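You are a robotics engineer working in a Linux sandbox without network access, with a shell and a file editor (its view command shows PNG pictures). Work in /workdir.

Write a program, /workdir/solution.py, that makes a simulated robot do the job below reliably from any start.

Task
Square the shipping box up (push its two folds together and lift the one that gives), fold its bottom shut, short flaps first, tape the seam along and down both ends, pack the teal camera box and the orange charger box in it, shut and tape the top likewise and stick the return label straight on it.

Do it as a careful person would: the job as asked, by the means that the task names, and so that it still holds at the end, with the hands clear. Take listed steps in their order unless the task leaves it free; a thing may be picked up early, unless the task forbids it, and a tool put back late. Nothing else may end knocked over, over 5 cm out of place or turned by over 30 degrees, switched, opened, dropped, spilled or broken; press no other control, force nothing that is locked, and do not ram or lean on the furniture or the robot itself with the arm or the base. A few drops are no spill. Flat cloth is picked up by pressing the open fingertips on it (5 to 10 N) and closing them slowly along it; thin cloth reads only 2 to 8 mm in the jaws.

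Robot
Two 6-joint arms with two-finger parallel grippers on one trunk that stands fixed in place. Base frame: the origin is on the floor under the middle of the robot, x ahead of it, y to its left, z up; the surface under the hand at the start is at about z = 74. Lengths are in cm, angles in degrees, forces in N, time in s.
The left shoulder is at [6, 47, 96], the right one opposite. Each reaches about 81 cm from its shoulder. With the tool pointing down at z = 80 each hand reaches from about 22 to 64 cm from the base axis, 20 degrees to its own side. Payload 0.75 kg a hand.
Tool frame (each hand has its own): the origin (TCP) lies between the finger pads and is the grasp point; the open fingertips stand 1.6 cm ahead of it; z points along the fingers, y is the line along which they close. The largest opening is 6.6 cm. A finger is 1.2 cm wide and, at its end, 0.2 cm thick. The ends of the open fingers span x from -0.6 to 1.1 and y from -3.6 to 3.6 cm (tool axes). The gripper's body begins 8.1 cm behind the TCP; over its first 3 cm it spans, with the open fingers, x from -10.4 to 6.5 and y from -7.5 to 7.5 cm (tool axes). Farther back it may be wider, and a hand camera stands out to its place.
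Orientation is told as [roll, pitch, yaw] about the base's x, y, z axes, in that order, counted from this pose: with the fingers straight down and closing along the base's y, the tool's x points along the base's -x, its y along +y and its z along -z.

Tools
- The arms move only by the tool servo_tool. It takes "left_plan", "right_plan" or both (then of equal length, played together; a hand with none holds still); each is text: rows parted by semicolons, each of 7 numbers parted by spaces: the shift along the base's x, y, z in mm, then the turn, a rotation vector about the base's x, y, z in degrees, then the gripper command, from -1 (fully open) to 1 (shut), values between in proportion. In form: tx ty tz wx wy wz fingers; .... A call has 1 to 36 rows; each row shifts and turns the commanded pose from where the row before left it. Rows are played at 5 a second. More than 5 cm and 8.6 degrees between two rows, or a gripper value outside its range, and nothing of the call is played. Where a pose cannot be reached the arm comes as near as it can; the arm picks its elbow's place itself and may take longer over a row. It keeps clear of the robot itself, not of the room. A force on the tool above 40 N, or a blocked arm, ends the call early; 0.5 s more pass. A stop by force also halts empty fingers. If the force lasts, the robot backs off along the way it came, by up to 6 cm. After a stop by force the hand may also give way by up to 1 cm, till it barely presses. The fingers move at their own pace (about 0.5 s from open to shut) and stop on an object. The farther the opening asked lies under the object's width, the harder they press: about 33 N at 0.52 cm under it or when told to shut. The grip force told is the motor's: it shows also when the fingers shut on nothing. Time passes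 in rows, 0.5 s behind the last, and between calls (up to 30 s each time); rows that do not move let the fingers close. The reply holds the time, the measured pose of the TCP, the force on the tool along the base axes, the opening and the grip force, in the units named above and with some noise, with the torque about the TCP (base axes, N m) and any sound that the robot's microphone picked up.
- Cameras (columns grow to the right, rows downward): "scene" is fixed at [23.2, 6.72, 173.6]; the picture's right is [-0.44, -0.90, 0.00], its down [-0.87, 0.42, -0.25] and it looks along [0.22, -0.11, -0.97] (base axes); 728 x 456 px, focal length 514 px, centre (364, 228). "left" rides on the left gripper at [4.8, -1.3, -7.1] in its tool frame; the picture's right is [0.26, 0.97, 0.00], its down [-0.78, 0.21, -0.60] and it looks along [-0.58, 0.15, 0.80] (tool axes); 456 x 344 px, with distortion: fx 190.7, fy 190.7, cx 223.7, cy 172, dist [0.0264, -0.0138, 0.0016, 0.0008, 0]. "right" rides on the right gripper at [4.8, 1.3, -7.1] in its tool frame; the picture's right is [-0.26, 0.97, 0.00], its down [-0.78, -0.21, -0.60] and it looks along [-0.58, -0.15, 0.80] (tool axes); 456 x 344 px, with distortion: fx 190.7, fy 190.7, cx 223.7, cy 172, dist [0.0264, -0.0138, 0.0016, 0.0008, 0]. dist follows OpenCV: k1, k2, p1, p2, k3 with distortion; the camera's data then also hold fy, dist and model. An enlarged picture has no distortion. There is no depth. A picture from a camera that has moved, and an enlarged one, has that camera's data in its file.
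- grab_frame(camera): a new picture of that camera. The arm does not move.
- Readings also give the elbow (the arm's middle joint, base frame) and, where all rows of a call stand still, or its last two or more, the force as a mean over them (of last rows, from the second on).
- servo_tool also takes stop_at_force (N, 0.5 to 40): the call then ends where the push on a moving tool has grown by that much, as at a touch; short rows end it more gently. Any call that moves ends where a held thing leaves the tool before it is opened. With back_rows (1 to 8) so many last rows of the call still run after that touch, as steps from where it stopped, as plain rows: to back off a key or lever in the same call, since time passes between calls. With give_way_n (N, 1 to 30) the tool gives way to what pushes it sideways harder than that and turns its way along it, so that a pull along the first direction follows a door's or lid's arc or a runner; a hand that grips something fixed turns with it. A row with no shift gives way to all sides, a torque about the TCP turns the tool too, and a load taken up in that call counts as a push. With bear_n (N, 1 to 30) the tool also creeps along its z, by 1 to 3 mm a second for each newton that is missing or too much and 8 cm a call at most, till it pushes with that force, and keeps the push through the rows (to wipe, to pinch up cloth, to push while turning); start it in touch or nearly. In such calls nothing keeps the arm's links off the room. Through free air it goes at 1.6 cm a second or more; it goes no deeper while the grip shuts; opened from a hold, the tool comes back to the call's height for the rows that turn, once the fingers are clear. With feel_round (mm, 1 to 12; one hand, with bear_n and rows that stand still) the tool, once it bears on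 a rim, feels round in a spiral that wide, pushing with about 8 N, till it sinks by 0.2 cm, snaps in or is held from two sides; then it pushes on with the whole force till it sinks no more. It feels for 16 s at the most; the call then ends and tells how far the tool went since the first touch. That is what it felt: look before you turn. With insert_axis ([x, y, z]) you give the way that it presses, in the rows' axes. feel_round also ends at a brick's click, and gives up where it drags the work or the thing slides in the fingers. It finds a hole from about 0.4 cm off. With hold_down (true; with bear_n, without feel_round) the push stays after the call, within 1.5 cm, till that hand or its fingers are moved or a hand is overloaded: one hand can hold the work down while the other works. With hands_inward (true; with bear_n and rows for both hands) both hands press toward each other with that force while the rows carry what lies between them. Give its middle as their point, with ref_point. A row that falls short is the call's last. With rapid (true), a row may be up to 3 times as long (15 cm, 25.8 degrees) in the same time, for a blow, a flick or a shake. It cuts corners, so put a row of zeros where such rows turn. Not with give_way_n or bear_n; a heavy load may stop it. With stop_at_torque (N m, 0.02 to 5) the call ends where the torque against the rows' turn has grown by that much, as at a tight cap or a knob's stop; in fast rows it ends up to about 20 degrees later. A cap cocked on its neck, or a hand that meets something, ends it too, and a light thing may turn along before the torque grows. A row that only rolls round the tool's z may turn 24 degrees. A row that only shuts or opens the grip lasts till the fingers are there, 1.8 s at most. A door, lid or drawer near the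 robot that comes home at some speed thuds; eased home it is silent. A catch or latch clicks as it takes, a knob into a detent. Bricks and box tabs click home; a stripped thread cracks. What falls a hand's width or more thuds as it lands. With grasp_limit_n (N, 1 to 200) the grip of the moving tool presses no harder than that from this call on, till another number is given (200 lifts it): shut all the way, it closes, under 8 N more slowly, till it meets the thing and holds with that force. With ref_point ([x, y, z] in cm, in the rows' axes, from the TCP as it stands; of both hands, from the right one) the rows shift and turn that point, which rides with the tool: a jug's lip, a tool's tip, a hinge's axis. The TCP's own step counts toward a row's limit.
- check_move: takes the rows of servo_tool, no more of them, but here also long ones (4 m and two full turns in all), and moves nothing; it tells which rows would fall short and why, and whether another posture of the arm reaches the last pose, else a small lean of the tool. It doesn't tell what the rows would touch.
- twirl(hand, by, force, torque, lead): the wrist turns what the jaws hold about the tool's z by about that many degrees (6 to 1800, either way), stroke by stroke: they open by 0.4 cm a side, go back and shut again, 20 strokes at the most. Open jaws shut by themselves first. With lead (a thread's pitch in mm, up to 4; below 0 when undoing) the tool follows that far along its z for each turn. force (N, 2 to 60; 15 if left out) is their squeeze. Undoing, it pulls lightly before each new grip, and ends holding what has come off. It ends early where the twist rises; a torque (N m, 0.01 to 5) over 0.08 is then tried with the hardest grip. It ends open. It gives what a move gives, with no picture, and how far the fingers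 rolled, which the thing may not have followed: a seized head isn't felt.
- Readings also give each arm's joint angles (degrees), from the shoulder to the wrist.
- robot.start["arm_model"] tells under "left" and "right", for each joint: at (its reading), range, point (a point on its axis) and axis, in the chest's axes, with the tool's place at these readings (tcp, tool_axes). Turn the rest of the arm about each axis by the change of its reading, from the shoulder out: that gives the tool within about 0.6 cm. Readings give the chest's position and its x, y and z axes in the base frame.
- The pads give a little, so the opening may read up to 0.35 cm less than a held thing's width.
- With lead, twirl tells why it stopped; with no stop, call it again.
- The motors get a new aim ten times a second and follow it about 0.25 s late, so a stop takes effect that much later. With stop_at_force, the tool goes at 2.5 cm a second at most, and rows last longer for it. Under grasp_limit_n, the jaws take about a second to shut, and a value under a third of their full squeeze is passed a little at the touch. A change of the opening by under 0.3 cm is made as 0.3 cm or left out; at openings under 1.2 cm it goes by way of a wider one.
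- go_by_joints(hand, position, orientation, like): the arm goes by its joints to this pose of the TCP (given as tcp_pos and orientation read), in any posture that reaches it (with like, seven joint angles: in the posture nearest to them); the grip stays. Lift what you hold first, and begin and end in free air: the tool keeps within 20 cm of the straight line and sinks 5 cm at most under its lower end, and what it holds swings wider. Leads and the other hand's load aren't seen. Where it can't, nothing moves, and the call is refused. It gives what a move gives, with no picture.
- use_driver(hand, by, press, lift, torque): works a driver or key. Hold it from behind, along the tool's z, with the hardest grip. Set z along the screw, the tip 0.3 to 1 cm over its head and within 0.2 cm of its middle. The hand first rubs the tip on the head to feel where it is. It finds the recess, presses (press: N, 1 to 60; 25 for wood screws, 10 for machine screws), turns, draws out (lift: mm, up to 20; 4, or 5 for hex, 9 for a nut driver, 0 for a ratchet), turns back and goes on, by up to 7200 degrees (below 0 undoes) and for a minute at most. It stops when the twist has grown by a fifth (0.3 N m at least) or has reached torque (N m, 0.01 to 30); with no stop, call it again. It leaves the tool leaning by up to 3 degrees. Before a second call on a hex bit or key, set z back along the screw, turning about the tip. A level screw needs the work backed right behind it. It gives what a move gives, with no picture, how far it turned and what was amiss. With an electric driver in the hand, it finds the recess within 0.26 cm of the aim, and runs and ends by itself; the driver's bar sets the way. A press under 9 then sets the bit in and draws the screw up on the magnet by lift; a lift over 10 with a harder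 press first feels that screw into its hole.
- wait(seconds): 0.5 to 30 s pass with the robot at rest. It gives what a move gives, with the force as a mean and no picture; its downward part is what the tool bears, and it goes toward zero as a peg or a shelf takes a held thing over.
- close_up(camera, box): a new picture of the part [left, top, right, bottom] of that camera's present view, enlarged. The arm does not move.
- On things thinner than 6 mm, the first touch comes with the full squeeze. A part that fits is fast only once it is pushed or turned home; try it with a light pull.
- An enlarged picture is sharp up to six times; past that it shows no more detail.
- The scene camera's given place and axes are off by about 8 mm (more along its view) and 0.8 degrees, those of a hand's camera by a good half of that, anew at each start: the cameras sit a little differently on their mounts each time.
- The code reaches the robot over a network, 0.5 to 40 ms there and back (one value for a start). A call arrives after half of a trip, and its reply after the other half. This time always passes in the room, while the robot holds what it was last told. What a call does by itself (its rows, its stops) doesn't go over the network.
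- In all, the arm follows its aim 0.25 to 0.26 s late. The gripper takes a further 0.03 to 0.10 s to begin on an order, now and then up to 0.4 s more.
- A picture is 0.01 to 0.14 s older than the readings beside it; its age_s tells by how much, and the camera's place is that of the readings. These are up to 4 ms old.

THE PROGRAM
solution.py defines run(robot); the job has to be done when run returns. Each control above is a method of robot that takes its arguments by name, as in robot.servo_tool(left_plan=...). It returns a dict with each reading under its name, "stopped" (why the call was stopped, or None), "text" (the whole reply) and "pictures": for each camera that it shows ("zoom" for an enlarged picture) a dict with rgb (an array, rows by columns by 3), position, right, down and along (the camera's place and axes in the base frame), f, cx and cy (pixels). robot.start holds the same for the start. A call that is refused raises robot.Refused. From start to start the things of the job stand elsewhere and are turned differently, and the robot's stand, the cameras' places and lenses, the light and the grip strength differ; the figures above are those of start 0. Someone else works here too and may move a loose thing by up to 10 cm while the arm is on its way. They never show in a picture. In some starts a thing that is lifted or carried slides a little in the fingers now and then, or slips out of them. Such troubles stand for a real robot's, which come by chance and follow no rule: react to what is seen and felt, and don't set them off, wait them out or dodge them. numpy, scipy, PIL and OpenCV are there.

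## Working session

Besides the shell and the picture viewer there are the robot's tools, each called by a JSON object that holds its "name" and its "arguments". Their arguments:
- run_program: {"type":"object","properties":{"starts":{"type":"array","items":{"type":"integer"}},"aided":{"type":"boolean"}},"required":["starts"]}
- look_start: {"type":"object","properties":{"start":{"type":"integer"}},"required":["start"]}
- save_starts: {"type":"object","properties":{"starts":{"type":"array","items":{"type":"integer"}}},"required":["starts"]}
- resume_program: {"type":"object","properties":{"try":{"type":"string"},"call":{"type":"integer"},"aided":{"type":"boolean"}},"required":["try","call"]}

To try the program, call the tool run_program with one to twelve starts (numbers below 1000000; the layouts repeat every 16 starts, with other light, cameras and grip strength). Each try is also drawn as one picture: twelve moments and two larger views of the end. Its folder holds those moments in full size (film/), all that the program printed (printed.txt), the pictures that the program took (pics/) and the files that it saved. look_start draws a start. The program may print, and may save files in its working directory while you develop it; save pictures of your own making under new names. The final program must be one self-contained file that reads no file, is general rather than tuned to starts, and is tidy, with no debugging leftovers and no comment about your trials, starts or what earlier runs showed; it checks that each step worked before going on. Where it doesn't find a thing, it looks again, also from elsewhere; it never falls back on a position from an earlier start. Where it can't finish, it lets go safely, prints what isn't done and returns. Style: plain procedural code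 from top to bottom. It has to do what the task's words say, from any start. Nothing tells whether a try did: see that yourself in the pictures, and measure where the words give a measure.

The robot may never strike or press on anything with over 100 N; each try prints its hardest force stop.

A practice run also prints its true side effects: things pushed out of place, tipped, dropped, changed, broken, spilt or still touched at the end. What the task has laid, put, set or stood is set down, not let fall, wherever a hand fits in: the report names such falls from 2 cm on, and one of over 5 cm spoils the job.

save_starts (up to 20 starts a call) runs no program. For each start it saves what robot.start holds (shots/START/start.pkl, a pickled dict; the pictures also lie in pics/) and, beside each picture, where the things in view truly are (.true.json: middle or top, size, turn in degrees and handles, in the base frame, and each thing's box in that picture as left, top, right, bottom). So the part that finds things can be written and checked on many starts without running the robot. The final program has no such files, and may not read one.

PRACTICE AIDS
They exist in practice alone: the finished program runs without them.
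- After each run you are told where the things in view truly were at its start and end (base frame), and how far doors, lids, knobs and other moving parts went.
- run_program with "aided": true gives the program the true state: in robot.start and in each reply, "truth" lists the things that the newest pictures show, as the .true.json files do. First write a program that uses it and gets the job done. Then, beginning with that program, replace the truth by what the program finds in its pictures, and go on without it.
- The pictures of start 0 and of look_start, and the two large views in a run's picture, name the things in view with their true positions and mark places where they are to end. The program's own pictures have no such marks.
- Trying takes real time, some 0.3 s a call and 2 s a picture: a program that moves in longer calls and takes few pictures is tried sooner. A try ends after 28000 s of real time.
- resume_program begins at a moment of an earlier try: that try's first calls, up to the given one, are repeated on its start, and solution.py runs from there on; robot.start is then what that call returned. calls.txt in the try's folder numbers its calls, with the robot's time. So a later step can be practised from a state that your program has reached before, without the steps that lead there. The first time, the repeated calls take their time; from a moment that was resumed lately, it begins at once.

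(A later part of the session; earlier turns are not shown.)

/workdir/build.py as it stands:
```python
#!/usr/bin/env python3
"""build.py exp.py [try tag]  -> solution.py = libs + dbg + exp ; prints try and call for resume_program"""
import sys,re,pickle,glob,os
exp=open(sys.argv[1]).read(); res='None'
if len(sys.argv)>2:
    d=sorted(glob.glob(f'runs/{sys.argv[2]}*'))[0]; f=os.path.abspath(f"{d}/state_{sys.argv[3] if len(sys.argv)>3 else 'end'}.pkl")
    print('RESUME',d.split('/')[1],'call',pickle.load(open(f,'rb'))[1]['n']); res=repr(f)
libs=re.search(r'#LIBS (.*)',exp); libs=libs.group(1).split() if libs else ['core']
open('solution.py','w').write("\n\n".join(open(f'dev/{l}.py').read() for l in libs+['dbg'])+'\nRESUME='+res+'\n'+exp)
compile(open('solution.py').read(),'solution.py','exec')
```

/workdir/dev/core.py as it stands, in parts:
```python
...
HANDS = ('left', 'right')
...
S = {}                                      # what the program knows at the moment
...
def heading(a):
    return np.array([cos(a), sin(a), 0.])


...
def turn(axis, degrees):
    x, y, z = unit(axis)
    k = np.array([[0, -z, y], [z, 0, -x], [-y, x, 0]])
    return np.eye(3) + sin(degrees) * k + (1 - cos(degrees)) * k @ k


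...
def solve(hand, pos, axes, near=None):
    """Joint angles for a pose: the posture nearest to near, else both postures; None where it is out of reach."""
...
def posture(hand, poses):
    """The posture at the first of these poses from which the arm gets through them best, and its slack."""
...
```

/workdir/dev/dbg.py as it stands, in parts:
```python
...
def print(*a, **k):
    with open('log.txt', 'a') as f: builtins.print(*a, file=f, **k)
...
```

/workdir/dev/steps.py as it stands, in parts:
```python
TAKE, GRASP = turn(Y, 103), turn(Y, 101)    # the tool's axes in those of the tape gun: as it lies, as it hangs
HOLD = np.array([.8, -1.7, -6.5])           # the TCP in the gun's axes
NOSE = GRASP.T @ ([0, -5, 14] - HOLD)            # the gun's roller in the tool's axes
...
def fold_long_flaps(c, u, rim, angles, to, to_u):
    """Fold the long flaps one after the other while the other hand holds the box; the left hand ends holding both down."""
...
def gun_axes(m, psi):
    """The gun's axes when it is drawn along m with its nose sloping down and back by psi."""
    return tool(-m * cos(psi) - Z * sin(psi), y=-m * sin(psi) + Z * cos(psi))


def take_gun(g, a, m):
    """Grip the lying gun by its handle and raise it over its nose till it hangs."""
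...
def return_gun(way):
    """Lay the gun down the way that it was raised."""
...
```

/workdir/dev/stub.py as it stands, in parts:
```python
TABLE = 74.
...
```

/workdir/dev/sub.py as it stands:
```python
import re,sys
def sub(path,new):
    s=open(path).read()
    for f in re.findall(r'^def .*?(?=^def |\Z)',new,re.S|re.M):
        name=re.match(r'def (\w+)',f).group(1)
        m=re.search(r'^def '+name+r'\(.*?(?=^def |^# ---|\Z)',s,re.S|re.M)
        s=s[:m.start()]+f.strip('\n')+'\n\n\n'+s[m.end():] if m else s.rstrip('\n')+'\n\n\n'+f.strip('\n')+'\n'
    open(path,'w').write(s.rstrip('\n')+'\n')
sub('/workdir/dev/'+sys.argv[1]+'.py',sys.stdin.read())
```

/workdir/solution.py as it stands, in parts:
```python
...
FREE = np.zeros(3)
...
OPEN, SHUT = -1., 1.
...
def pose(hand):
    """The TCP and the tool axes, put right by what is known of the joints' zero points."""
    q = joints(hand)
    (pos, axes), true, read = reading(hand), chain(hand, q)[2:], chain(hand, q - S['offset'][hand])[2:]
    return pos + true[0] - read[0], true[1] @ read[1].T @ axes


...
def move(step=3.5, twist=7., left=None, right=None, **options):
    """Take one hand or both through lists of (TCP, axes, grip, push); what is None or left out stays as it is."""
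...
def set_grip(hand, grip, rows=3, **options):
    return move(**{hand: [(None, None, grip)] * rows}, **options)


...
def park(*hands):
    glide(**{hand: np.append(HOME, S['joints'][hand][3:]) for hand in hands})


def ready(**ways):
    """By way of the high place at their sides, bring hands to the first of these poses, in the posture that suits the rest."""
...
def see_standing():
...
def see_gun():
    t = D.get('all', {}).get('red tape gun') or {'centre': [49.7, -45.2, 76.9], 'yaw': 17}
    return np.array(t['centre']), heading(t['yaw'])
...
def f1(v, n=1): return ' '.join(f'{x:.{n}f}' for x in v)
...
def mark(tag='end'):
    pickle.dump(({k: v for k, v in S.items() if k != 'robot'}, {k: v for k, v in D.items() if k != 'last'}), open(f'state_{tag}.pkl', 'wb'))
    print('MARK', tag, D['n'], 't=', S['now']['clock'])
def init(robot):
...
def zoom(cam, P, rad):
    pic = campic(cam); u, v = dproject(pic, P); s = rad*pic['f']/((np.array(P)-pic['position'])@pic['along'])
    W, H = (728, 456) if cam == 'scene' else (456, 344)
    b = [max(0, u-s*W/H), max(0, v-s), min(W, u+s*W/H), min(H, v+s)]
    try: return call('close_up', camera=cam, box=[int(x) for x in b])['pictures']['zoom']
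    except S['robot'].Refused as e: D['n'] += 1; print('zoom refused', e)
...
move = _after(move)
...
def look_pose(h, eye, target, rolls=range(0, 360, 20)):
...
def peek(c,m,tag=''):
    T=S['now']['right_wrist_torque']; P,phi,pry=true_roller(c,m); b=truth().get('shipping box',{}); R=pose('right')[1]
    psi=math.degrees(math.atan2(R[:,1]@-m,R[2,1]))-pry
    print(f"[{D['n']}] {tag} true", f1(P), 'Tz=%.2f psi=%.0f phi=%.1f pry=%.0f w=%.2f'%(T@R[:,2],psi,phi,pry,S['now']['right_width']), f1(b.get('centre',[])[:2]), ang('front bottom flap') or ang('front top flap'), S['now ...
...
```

```bash
cd /workdir && ./l 084 170
```

```text
== 084_start3
200 0N cant 0 read -13.9 -0.5 13.9 true -14.3 -0.0 13.6 phi -100.9 pry -0.4 w 2.18 Tz 0.15 h 2.4 0.5 0.2 
202 4N cant 0 read -11.8 -0.4 13.9 true -12.6 0.2 13.5 phi -100.5 pry 0.5 w 2.19 Tz -0.32 h 2.4 0.5 0.1 
204 4N cant 4 read -10.7 -0.5 14.0 true -12.5 0.3 13.5 phi -100.1 pry 3.6 w 2.25 Tz -0.50 h 2.4 0.4 0.1 
206 4N cant 8 read -9.1 -0.6 14.2 true -12.6 0.7 13.5 phi -99.1 pry 8.2 w 2.36 Tz -0.46 h 2.3 0.2 -0.0 
208 4N cant 12 read -8.0 -0.7 14.4 true -12.6 0.8 13.4 phi -98.6 pry 11.3 w 2.45 Tz -0.62 h 2.3 0.1 -0.0 
210 4N cant 16 read -6.9 -0.8 14.7 true -12.5 0.7 13.4 phi -98.9 pry 14.1 w 2.55 Tz -0.75 h 2.1 0.0 0.0 rip
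MARK caught 210 t= 365.2
212 4N cant 19 read -6.3 -0.8 14.5 true -12.6 0.8 13.1 phi -99.0 pry 15.9 w 2.62 Tz -0.85 h 2.1 -0.0 -0.0 
214 4N cant 19 read -6.2 -0.9 15.6 true -12.5 0.6 14.1 phi -99.3 pry 16.1 w 2.63 Tz -0.79 h 2.1 -0.0 0.0 
216 4N cant 19 read -6.2 -1.1 17.5 true -12.6 0.9 16.0 phi -98.2 pry 16.3 w 2.63 Tz -0.78 h 2.1 -0.1 -0.0 rip
218 4N cant 19 read -6.2 -1.1 19.4 true -12.6 0.7 17.9 phi -98.9 pry 16.4 w 2.63 Tz -0.74 h 2.1 -0.1 0.1 
220 3N cant 0 read -11.8 -0.5 18.9 true -12.6 1.2 17.8 phi -98.1 pry 0.6 w 2.18 Tz 0.02 h 1.7 0.4 -0.0 
MARK corner 220 t= 374.1
```

```bash
cd /workdir && cat dev/t_gun5.py; cat > dev/t_gun6.py <<'E'
exec(open('dev/core.py').read()); exec(open('dev/steps.py').read()); TABLE=74.
S['shoulder']={'left':np.array([6,47,96.]),'right':np.array([6,-47,96.])}; S['joints']={h:np.array([15,-19,102,0,90,0.]) for h in HANDS}
np.set_printoptions(precision=0,suppress=True,linewidth=200)
def test(c,hd,phi,rim):
    m=heading(hd); v=np.cross(m,Z); G=turn(Y,phi); N=G.T@([0,-5,14]-HOLD)
    def at(s,z,psi,cant=0):
        A=gun_axes(m,psi)@G; return c+s*m+(rim+z)*Z-A@N, A@turn(Z,cant)
    way=[at(-14.8,-5,78),at(-12.65,-5,78,20),at(-12.65,.5,78,20),at(-12.65,2.4,78),at(-6,1.3,76),at(4,1.3,62),at(10,1.3,38,8),at(14,0,38),at(12.65,-1,38,-20),at(12.65,-5,38,-20),at(12.65,-5,58,-20),at(15,5,60)]
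    q,sl=posture('right',way)
    if q is None: return -99,0,0
    qs=[]
    for p in way:
        q=solve('right',*p,q)
        if q is None: return -99,0,0
        qs.append(q)
    qs=np.array(qs); return sl,qs[:,2].min(),np.abs(qs[:,3]).max()
for phi in (90,95,100):
  for hd in (162,168,174,180):
    s=''
    for cx,cy in ((39,-10),(42,-10),(45,-10),(39,-15),(42,-15),(45,-15)):
        r=[test(np.array([cx,cy,74.]),hd,phi,rim) for rim in (18.3,10.5)]
        s+=' | %4.0f %4.0f q2=%3.0f'%(r[0][0],r[1][0],min(r[0][1],r[1][1]))
    print(phi,hd,s)
E
python3 dev/t_gun6.py
```

```text
exec(open('/workdir/dev/t_gun2.py').read().split("if __name__")[0])
def W(c,m,rim,phi,end,at=-6.5):
    out=[]
    for s,z,psi in ((-14,-5.3,80),(-9.5,-5.3,80),(-12.6,1.9,80),(-6,0,78),(0,0,66),(8,0,end+5),(13.5,0,end),(10,-1,end),(10,-5.3,end),(10,-5.3,62),(14,-5.3,52),(14,4,52)):
        G=gun_axes(m,psi); out.append((c+s*m+(rim+z)*Z+G@([0,3.3,at-14]),G@turn(Y,phi)))
    return out
for phi in (82,90,100,108):
    for h in (160,165,170,175,180):
      s=''
      for cx,cy in ((40,-10),(45,-10),(40,-14),(45,-14)):
        for rim in (18.3,10.5):
          w=W(np.array([cx,cy,74]),heading(h),rim,phi,42); b=solve('right',*w[0])
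          Q=None if b is None else qs(w,b[0])
          if Q is None: s+='   ---    '; continue
          lim=np.minimum(Q-LOWEST,HIGHEST-Q); i,j=np.unravel_index(lim.argmin(),lim.shape)
          s+=' %3.0f q%d %3.0f'%(lim.min(),j,Q[:,2].min())
        s+=' |'
      print(phi,h,s)
90 162  |  -31  -26 q2= 94 |  -22  -18 q2= 87 |  -13  -11 q2= 78 |  -31  -25 q2= 98 |  -20  -16 q2= 91 |   -9   -8 q2= 82
90 168  |  -18  -15 q2= 88 |   -7   -7 q2= 80 |    3    1 q2= 70 |  -17  -13 q2= 92 |   -3   -4 q2= 84 |   10    6 q2= 75
90 174  |   -1   -2 q2= 81 |   11    7 q2= 72 |   20   15 q2= 61 |    3    0 q2= 86 |   18   12 q2= 77 |   25   21 q2= 67
90 180  |   19   12 q2= 74 |   27   22 q2= 63 |   23   18 q2= 50 |   17   14 q2= 79 |   19   16 q2= 69 |   23   20 q2= 58
95 162  |  -20  -17 q2= 95 |  -11  -10 q2= 88 |   -3   -3 q2= 79 |  -19  -16 q2= 99 |   -8   -7 q2= 92 |    2    1 q2= 83
95 168  |   -7   -6 q2= 89 |    3    1 q2= 81 |   12    9 q2= 71 |   -4   -4 q2= 93 |    8    5 q2= 85 |   18   13 q2= 76
95 174  |    9    6 q2= 82 |   19   14 q2= 73 |   27   21 q2= 62 |   14    9 q2= 87 |   23   19 q2= 78 |   26   23 q2= 68
95 180  |   25   20 q2= 75 |   28   22 q2= 64 |   21   16 q2= 51 |   17   15 q2= 80 |   20   18 q2= 70 |   24   19 q2= 58
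100 162  |  -10   -9 q2= 96 |   -2   -2 q2= 88 |    6    4 q2= 80 |   -8   -7 q2=100 |    2    1 q2= 92 |   11    8 q2= 84
100 168  |    3    1 q2= 90 |   11    9 q2= 81 |   19   15 q2= 72 |    6    4 q2= 94 |   16   13 q2= 86 |   25   20 q2= 76
100 174  |   17   13 q2= 83 |   25   21 q2= 73 |   25   19 q2= 62 |   21   17 q2= 87 |   24   22 q2= 78 |   27   21 q2= 67
100 180  |   27   25 q2= 75 |   26   20 q2= 64 |   19   13 q2= 50 |   18   16 q2= 80 |   22   19 q2= 70 |   23   16 q2= 57
```

```bash
cd /workdir && sed -i 's/TAKE, GRASP = turn(Y, 103), turn(Y, 101) /TAKE, GRASP = turn(Y, 97), turn(Y, 95.5)/' dev/steps.py && python3 dev/sub.py steps <<'E'
def tape_seam(c, m, rim):
    """Draw the gun up the far wall, along the seam and down the near wall, and cut the tape there.

    The roller presses on a wall when the hand is rolled on past the gun's slope, so that the handle wedges in the jaws."""
    v, aim, steer = np.cross(m, Z), 0., 0.

    def at(s, z, psi, push=FREE, cant=0.):
        axes = gun_axes(m, psi) @ GRASP
        return c + s * m + steer * v + (rim + z) * Z - axes @ NOSE, axes @ turn(Z, cant), None, push

    def roller():
        pos, axes = pose('right')
        gaping = max(S['now']['right_width'] - width, 0)
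        torque = (axes.T @ S['now']['right_wrist_torque'])[2]
        return np.array([m, v, Z]) @ (pos + axes @ turn(Z, math.copysign(gaping * (50 - 31 * gaping), torque)) @ NOSE - c - rim * Z)

    def draw(*way, step=.4):
        nonlocal steer
        reply = move(right=[at(*place) for place in way], step=step, twist=3)
        steer = np.clip(steer + .5 * (aim - roller()[1]), aim - 2, aim + 2); peek(c, m, '%.0fN %d read %s' % (np.linalg.norm(S['push']['right']), way[-1][4] if len(way[-1]) > 4 else 0, f1(roller())))
        return str(reply.get('heard'))

    def wedge(s, z, psi, side):
        """Roll the hand on till the tape takes; gives the roll that holds it there, or None."""
        for cant in side * np.arange(0, most, 3.5):
            if 'rip' in draw((s, z, psi, 4.5 * side * m, cant)):
                return cant + 3 * side
        return None
    pos, axes = at(-14.8, -3.7, 78)[:2]
    move(right=[(pos - 14 * v, axes), (pos,)], step=1.5, twist=4); mark('beside')
    width, most = S['now']['right_width'], np.interp(S['now']['right_grasp_force'], (18, 33), (29, 15))
    for aim in (0, -1.4, 1.4, 0):
        steer = aim
        draw((-14.3, -3.7, 78))
        draw((-13.2, -3.7, 78))
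        cant = wedge(-12.65, -3.7, 78, 1)
        if cant is not None:
            break
        draw((-12.65, -3.7, 78), (-14.3, -3.7, 78))
    for k, z in enumerate((-5.2, -3, -1.2, .2)):
        draw((-12.65, z, 78, 4.5 * m, cant + k))
    draw((-12.65, .4, 78, 3 * m))
    edge = roller()[0] + 1.3
    for inward in (1, 2, 3):
        draw((edge - 1.3, 2.4, 78, m), (edge + inward, 2.4, 78), (edge + inward, 1.3, 78), (edge + inward, 1.3, 78, -5 * Z))
        if roller()[2] > .3:
            break
    draw((edge + inward, 1.3, 78, -8 * Z), (edge + 5, 1.3, 78, -8 * Z))
    held = S['goal']['left'][0]
    move(left=[(None, None, None, FREE), (held + 1.5 * Z,), (held + 1.5 * Z + 6.5 * v,), (held + 6.5 * v,), (None, None, None, -8 * Z)], step=.7); mark('aside')
    for s, psi in ((-2, 72), (2, 64), (6, 52), (9.5, 38)):
        draw((s, 1.3, psi, -7.5 * Z), step=.5)
    level = roller()[2]; mark('top')
    for s in np.arange(10.1, 15.7, .6):
        draw((s, 1.3, 38, -7 * Z))
        if roller()[2] < level - .8:
            break
    draw((14, -1.5, 36), (13.2, -1.5, 36))
    cant = wedge(12.65, -1.8, 36, -1)
    for k, z in enumerate((-3.4, -5)):
        draw((12.65, z, 36, -4.5 * m, cant - k))
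    mark('down')
    for psi in range(42, 73, 5):
        if 'snap' in draw((12.65, -5, psi, -4.5 * m, cant)):
            break
    move(right=[at(12.65, -5, psi), at(14.5, -5, psi), at(14.5, 5, 62)], step=1.)
E
cat > dev/e35.py <<'E'
#LIBS core stub steps
def exp(robot):
    init(robot)
    c,u,v=see_standing()
    fold_long_flaps(c,u,18.1,(0,0),np.array([42,-12,TABLE]),heading(174)); mark('shut')
    c, m, v = see_standing(); S['box'] = c, m
    set_grip('right',OPEN,grasp_limit_n=20.5)
    S['way'] = take_gun(*see_gun(), m); mark('gun')
    tape_seam(c, m, 18.3); mark('taped')
    return_gun(S['way'])
    move(left=[(None,None,None,FREE),(S['goal']['left'][0]+4*Z+4*v,)]); park(*HANDS); print(see_standing()); mark('done')
    zoom('scene',c+11*m+14*Z,12)
    w=[look_pose('right',c-22*m-8*v+22*Z,c-11.3*m+14*Z)]; ready(right=w); set_grip('right',OPEN); zoom('right',c-11.3*m+14*Z,7)
E
sed -i 's/ns\[.see_standing.\]=lambda:(np.array(\[42.5,-10,74.\]),ns\[.heading.\](168),ns\[.heading.\](78))/SS=[(42,-7,160),(42,-12,174)]; ns["see_standing"]=lambda:(lambda x,y,h:(np.array([x,y,74.]),ns["heading"](h),ns["heading"](h-90)))(*(SS.pop(0) if len(SS)>1 and "fold_long" in open("\/workdir\/solution.py").read().split("def exp")[1] else SS[-1]))/' dry.py; grep -c "SS=" dry.py; python3 build.py dev/e35.py 052 short;  python3 dry.py 3 | grep -e '!!' -e File -e Error -e '^left' -e '^right'
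```

```text
1
RESUME 052_start3 call 138
left [-99, -99]
right [31, 31]
File "solution.py", line 314, in ready
File "solution.py", line 269, in swing
TypeError: 'NoneType' object is not subscriptable
```

```bash
cd /workdir && cat dev/core.py
```

```text
import math

import cv2
import numpy as np
from scipy import ndimage, optimize
from scipy.spatial.transform import Rotation

HANDS = ('left', 'right')
SIDE = {'left': 1, 'right': -1}
X, Y, Z = np.eye(3)
DOWN = np.diag([-1., 1., -1.])
FREE = np.zeros(3)
EMPTY = (0., FREE, FREE)                    # a hand's load: its weight, its middle and the point that it pushes with
OPEN, SHUT = -1., 1.
TIP = 1.6                                   # fingertips ahead of the TCP
UPPER, FORE, WRIST, CRANK = 30.585, 30., 20., 11.23
LOWEST = np.array([-175, -104, 2, -175, -105, -175.])
HIGHEST = np.array([175, 70, 178, 175, 126, 175.])
HOME = np.array([15., -19., 102.])                   # shoulder and elbow angles of an arm held high at its side
FRICTION = np.array([.2, .48, .48, .2, .24, .2])     # degrees that a moving joint trails its aim
SAG = np.array([0, .02, .012, .02, .02, 0])          # degrees per cm of lever under gravity
GIVE = np.array([.5, .27, .21, .7, .45, 5.]) / 100     # degrees that a joint yields per N cm
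S = {}                                      # what the program knows at the moment


# ---------------------------------------------------------------- geometry

def sin(a):
    return np.sin(np.radians(a))


def cos(a):
    return np.cos(np.radians(a))


def unit(v):
    return np.array(v, float) / np.linalg.norm(v)


def wrap(a, period=360.):
    return (a + period / 2) % period - period / 2


def heading(a):
    return np.array([cos(a), sin(a), 0.])


def bearing(v):
    return math.degrees(math.atan2(v[1], v[0]))


def turn(axis, degrees):
    x, y, z = unit(axis)
    k = np.array([[0, -z, y], [z, 0, -x], [-y, x, 0]])
    return np.eye(3) + sin(degrees) * k + (1 - cos(degrees)) * k @ k


def turn_between(a, b):
    return Rotation.from_matrix(b @ a.T).as_rotvec(degrees=True)


def tool(z, x=None, y=None):
    """Tool axes with the fingers along z, and the tool's x or y as near as can be to the one given."""
    z = unit(z)
    if x is None:
        x = np.cross(y, z)
    x = unit(x - z * (np.array(x) @ z))
    return np.column_stack([x, np.cross(z, x), z])


def at_tip(point, axes):
    return np.array(point, float) - TIP * axes[:, 2]


def gap(width):
    return 1 - 2 * width / 6.6


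# ---------------------------------------------------------------- arms

def chain(hand, q):
    """Joint points, joint axes, TCP and tool axes at these joint angles."""
    s = SIDE[hand]
    shoulder = S['shoulder'][hand]
    m = turn(Z, -s * q[0])
    axes = [-s * Z, m[:, 1], m[:, 1]]
    elbow = shoulder + UPPER * m @ [sin(q[1] + CRANK), 0, cos(q[1] + CRANK)]
    m = m @ turn(Y, q[1] + q[2])
    axes.append(-s * m[:, 2])
    wrist = elbow + FORE * m[:, 2]
    m = m @ turn(Z, -s * q[3])
    axes.append(m[:, 1])
    m = m @ turn(Y, q[4])
    axes.append(-s * m[:, 2])
    m = m @ turn(Z, -s * q[5])
    return np.array([shoulder, shoulder, elbow, wrist, wrist, wrist]), np.array(axes), wrist + WRIST * m[:, 2], m


def solve(hand, pos, axes, near=None):
    """Joint angles for a pose: the posture nearest to near, else both postures; None where it is out of reach."""
    s = SIDE[hand]
    d = pos - WRIST * axes[:, 2] - S['shoulder'][hand]
    reach = np.linalg.norm(d)
    if reach > UPPER + FORE - .1:
        return None
    slope = math.degrees(math.acos(d[2] / reach))
    q1 = slope - CRANK - math.degrees(math.acos((UPPER ** 2 + reach ** 2 - FORE ** 2) / (2 * UPPER * reach)))
    q2 = slope - q1 + math.degrees(math.acos((FORE ** 2 + reach ** 2 - UPPER ** 2) / (2 * FORE * reach)))
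    m = (turn(Z, bearing(d)) @ turn(Y, q1 + q2)).T @ axes
    q3, q4, q5 = -s * bearing(m[:, 2]), math.degrees(math.acos(np.clip(m[2, 2], -1, 1))), -s * bearing([-m[2, 0], m[2, 1]])
    both = np.array([[-s * bearing(d), q1, q2, q3, q4, q5], [-s * bearing(d), q1, q2, wrap(q3 + 180), -q4, wrap(q5 + 180)]])
    if near is None:
        return both
    both = near + wrap(both - near)
    return both[np.abs(both - near).sum(1).argmin()]


def slack(q):
    """How many degrees the joints stay from their ends."""
    return -99. if q is None else min((q - LOWEST).min(), (HIGHEST - q).min(), q[2] - 14)


def between(a, b, part):
    return a[0] + (b[0] - a[0]) * part, Rotation.from_rotvec(turn_between(a[1], b[1]) * part, degrees=True).as_matrix() @ a[1]


def trace(hand, poses, q):
    """The least slack of the joints on the way through these poses, beginning in posture q."""
    least = slack(q)
    for a, b in zip(poses, poses[1:]):
        count = 1 + int(max(np.linalg.norm(b[0] - a[0]) / 3, np.linalg.norm(turn_between(a[1], b[1])) / 8))
        for k in range(count):
            q, last = solve(hand, *between(a, b, (k + 1) / count), q), q
            if q is None:
                return -99.
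            least = min(least, slack(q), 45 - np.abs(q - last).max())
    return least


def posture(hand, poses):
    """The posture at the first of these poses from which the arm gets through them best, and its slack."""
    both = solve(hand, *poses[0][:2])
    if both is None:
        return None, -99.
    slacks = [trace(hand, poses, q) for q in both]
    best = np.argmax([min(least, 12) - .01 * np.abs(q - S['joints'][hand]).sum() for q, least in zip(both, slacks)])
    return both[best], slacks[best]


def leaning(hand, tip, axes):
    """These tool axes, leant toward the shoulder as far as it takes to bring the fingertips to tip."""
    about = np.cross(tip - S['shoulder'][hand], Z)
    for angle in range(0, 70, 2):
        leant = turn(about, angle) @ axes
        if posture(hand, [(at_tip(tip, leant), leant)])[1] > 3:
            return leant
    return axes


def joints(hand):
    return np.delete(np.array(S['now'][hand + '_joint angles'], float), 2) + S['offset'][hand]


def pose(hand):
    """The TCP and the tool axes, put right by what is known of the joints' zero points."""
    q = joints(hand)
    (pos, axes), true, read = reading(hand), chain(hand, q)[2:], chain(hand, q - S['offset'][hand])[2:]
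    return pos + true[0] - read[0], true[1] @ read[1].T @ axes


def call(name, **arguments):
    reply = getattr(S['robot'], name)(**arguments)
    if 'left_tcp_pos' in reply:
        S['now'] = reply
    return reply


def aim_for(hand, pos, axes, push):
    """The command that brings a soft arm to this pose and makes it push there with this force."""
    last = S['joints'][hand]
    q = solve(hand, pos, axes, last)
    if q is None:
        return pos, axes
    points, joint_axes, tcp, m = chain(hand, q)
    weight, middle, nose = S['load'][hand]
    own, load, levers = (np.cross(joint_axes, tcp + m @ at - points) for at in (FREE, middle, nose))
    change = q - last + .3 * GIVE * (levers @ (push - S['push'][hand]))
    S['joints'][hand], S['push'][hand] = q, push
    S['lead'][hand] = np.clip(S['lead'][hand] + 3 * change, -FRICTION, FRICTION)
    return chain(hand, q - S['offset'][hand] + S['lead'][hand] + SAG * own[:, 2] + GIVE * (levers @ push + weight * load[:, 2]))[2:]


def resync(hand):
    """After a stop the commanded pose is the one that is read."""
    S['aim'][hand], S['goal'][hand], S['joints'][hand] = reading(hand), pose(hand), joints(hand)
    S['lead'][hand], S['push'][hand] = np.zeros(6), FREE


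def row_to(hand, pos, axes, grip, push):
    aim = aim_for(hand, pos, axes, push)
    shift, twist = aim[0] - S['aim'][hand][0], turn_between(S['aim'][hand][1], aim[1])
    part = min(1., 4.95 / max(np.linalg.norm(shift), 1e-9), 8.5 / max(np.linalg.norm(twist), 1e-9))
    S['aim'][hand] = (S['aim'][hand][0] + part * shift,
                      Rotation.from_rotvec(part * twist, degrees=True).as_matrix() @ S['aim'][hand][1])
    S['goal'][hand], S['grip'][hand] = (pos, axes), grip
    return ' '.join('%.3f' % v for v in (*(10 * part * shift), *(part * twist), grip))


def move(step=3.5, twist=7., left=None, right=None, **options):
    """Take one hand or both through lists of (TCP, axes, grip, push); what is None or left out stays as it is."""
    ways = {hand: way for hand, way in zip(HANDS, (left, right)) if way}
    last = {hand: (*S['goal'][hand], S['grip'][hand], S['push'][hand]) for hand in ways}
    rows = []
    for i in range(max(len(way) for way in ways.values())):
        ends, count = {}, 1
        for hand, way in ways.items():
            given = (*way[min(i, len(way) - 1)], None, None, None)
            ends[hand] = [old if new is None else new for old, new in zip(last[hand], given)]
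            count = max(count, np.linalg.norm(ends[hand][0] - last[hand][0]) / step,
                        np.linalg.norm(turn_between(last[hand][1], ends[hand][1])) / twist,
                        np.linalg.norm(ends[hand][3] - last[hand][3]) / 4)
        count = math.ceil(count - 1e-6)
        for k in range(1, count + 1):
            rows.append({hand: (*between(last[hand], end, k / count), end[2], last[hand][3] + (end[3] - last[hand][3]) * k / count)
                         for hand, end in ends.items()})
        last = ends
    for first in range(0, len(rows), 36):
        reply = call('servo_tool', **{hand + '_plan': ';'.join(row_to(hand, *row[hand]) for row in rows[first:first + 36])
                                      for hand in ways}, **options)
        if reply['stopped'] or 'out of reach' in reply['text']:
            for hand in ways:
                resync(hand)
            break
    return reply


def go(hand, pos=None, axes=None, grip=None, push=None, **options):
    return move(**{hand: [(pos, axes, grip, push)]}, **options)


def shift(hand, by, **options):
    return go(hand, S['goal'][hand][0] + by, **options)


def set_grip(hand, grip, rows=3, **options):
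    return move(**{hand: [(None, None, grip)] * rows}, **options)


def force(hand):
    return np.array(S['now'][hand + '_contact_force'], float)


def touch(hand, way=-Z, reach=4., step=.25):
    """Feel along this way in short steps till the hand is held up; gives the TCP there, or None."""
    behind, borne = [], []
    for _ in range(int(reach / step)):
        stopped = shift(hand, step * way)['stopped']
        behind.append((S['goal'][hand][0] - pose(hand)[0]) @ way)
        borne.append(-force(hand) @ way)
        if stopped or borne[-1] > 20 or (behind[-1] - min(behind) > .25 and borne[-1] > max(min(borne) + 4, 10)):
            go(hand, S['goal'][hand][0] - way * behind[-1])
            return S['goal'][hand][0]
    return None


def swing(hand, q):
    """At the high place, turn the wrist to these angles; a flip is made by the joints, with the wrist nearly straight."""
    twist, bend, roll = S['joints'][hand][3:]
    if bend * q[4] < 0 or abs(twist - q[3]) > 100:
        zero = S['offset'][hand]
        glide(**{hand: np.append(HOME, (twist, zero[4] + math.copysign(15, bend), roll))})
        for bent in (12, 6, 20):
            like = np.append(HOME, (q[3], zero[4] + math.copysign(bent, q[4]), q[5])) - zero
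            pos, axes = chain(hand, like)[2:]
            try:
                call('go_by_joints', hand=hand, position=pos.tolist(), like=np.insert(like, 2, 0).tolist(),
                     orientation=Rotation.from_matrix(axes @ DOWN).as_euler('xyz', degrees=True).tolist())
                break
            except S['robot'].Refused as e:
                print('refused', bent, hand, f1((twist, bend, roll)), f1(q[3:]), str(e)[:100]); D['n'] += 1
        resync(hand)
    glide(**{hand: np.append(HOME, q[3:])})


def begin(robot):
    start = robot.start
    S.update(robot=robot, now=start, aim={}, goal={}, joints={}, lead={}, push={}, grip=dict.fromkeys(HANDS, OPEN))
    S['shoulder'] = {hand: np.array(start['chest position']) + start['arm_model'][hand]['point'][1] for hand in HANDS}
    S['offset'] = dict.fromkeys(HANDS, np.zeros(6))
    S['load'] = dict.fromkeys(HANDS, EMPTY)
    S['scene'] = start['pictures']['scene']
    for hand in HANDS:
        resync(hand)


def glide(**targets):
    """Take the arms to these joint angles, each joint turning evenly."""
    count = max(math.ceil(np.abs(q - S['joints'][hand]).max() / 12) for hand, q in targets.items())
    ways = {hand: [chain(hand, S['joints'][hand] + (q - S['joints'][hand]) * (k + 1) / count)[2:] for k in range(count)]
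            for hand, q in targets.items() if np.abs(q - S['joints'][hand]).max() > 1}
    if ways:
        move(**ways, step=4.5, twist=8)


def park(*hands):
    glide(**{hand: np.append(HOME, S['joints'][hand][3:]) for hand in hands})


def ready(**ways):
    """By way of the high place at their sides, bring hands to the first of these poses, in the posture that suits the rest."""
    postures = {hand: posture(hand, way)[0] for hand, way in ways.items()}
    park(*ways)
    for hand, q in postures.items():
        swing(hand, q)
    glide(**postures)


def reading(hand):
    """The TCP and the tool axes as they are read."""
    now = S['now']
    return (np.array(now[hand + '_tcp_pos'], float),
            Rotation.from_euler('xyz', now[hand + '_orientation'], degrees=True).as_matrix() @ DOWN)


def plough(hand, poses, most=12., close=.8):
    """Go through these poses against something that resists, pushing the harder the farther the hand stays behind."""
    for pos, axes in poses:
        for _ in range(4):
            points, joint_axes, tcp, _ = chain(hand, S['joints'][hand])
            levers = np.cross(joint_axes, tcp - points)
            softness = levers.T @ (np.radians(GIVE)[:, None] * levers) + .1 * np.eye(3)
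            push = S['push'][hand] + np.linalg.solve(softness, S['goal'][hand][0] - pose(hand)[0])
            go(hand, pos, axes, push=push * min(1, most / np.linalg.norm(push)), step=1.)
            if np.linalg.norm(pos - pose(hand)[0]) < close:
                break
```

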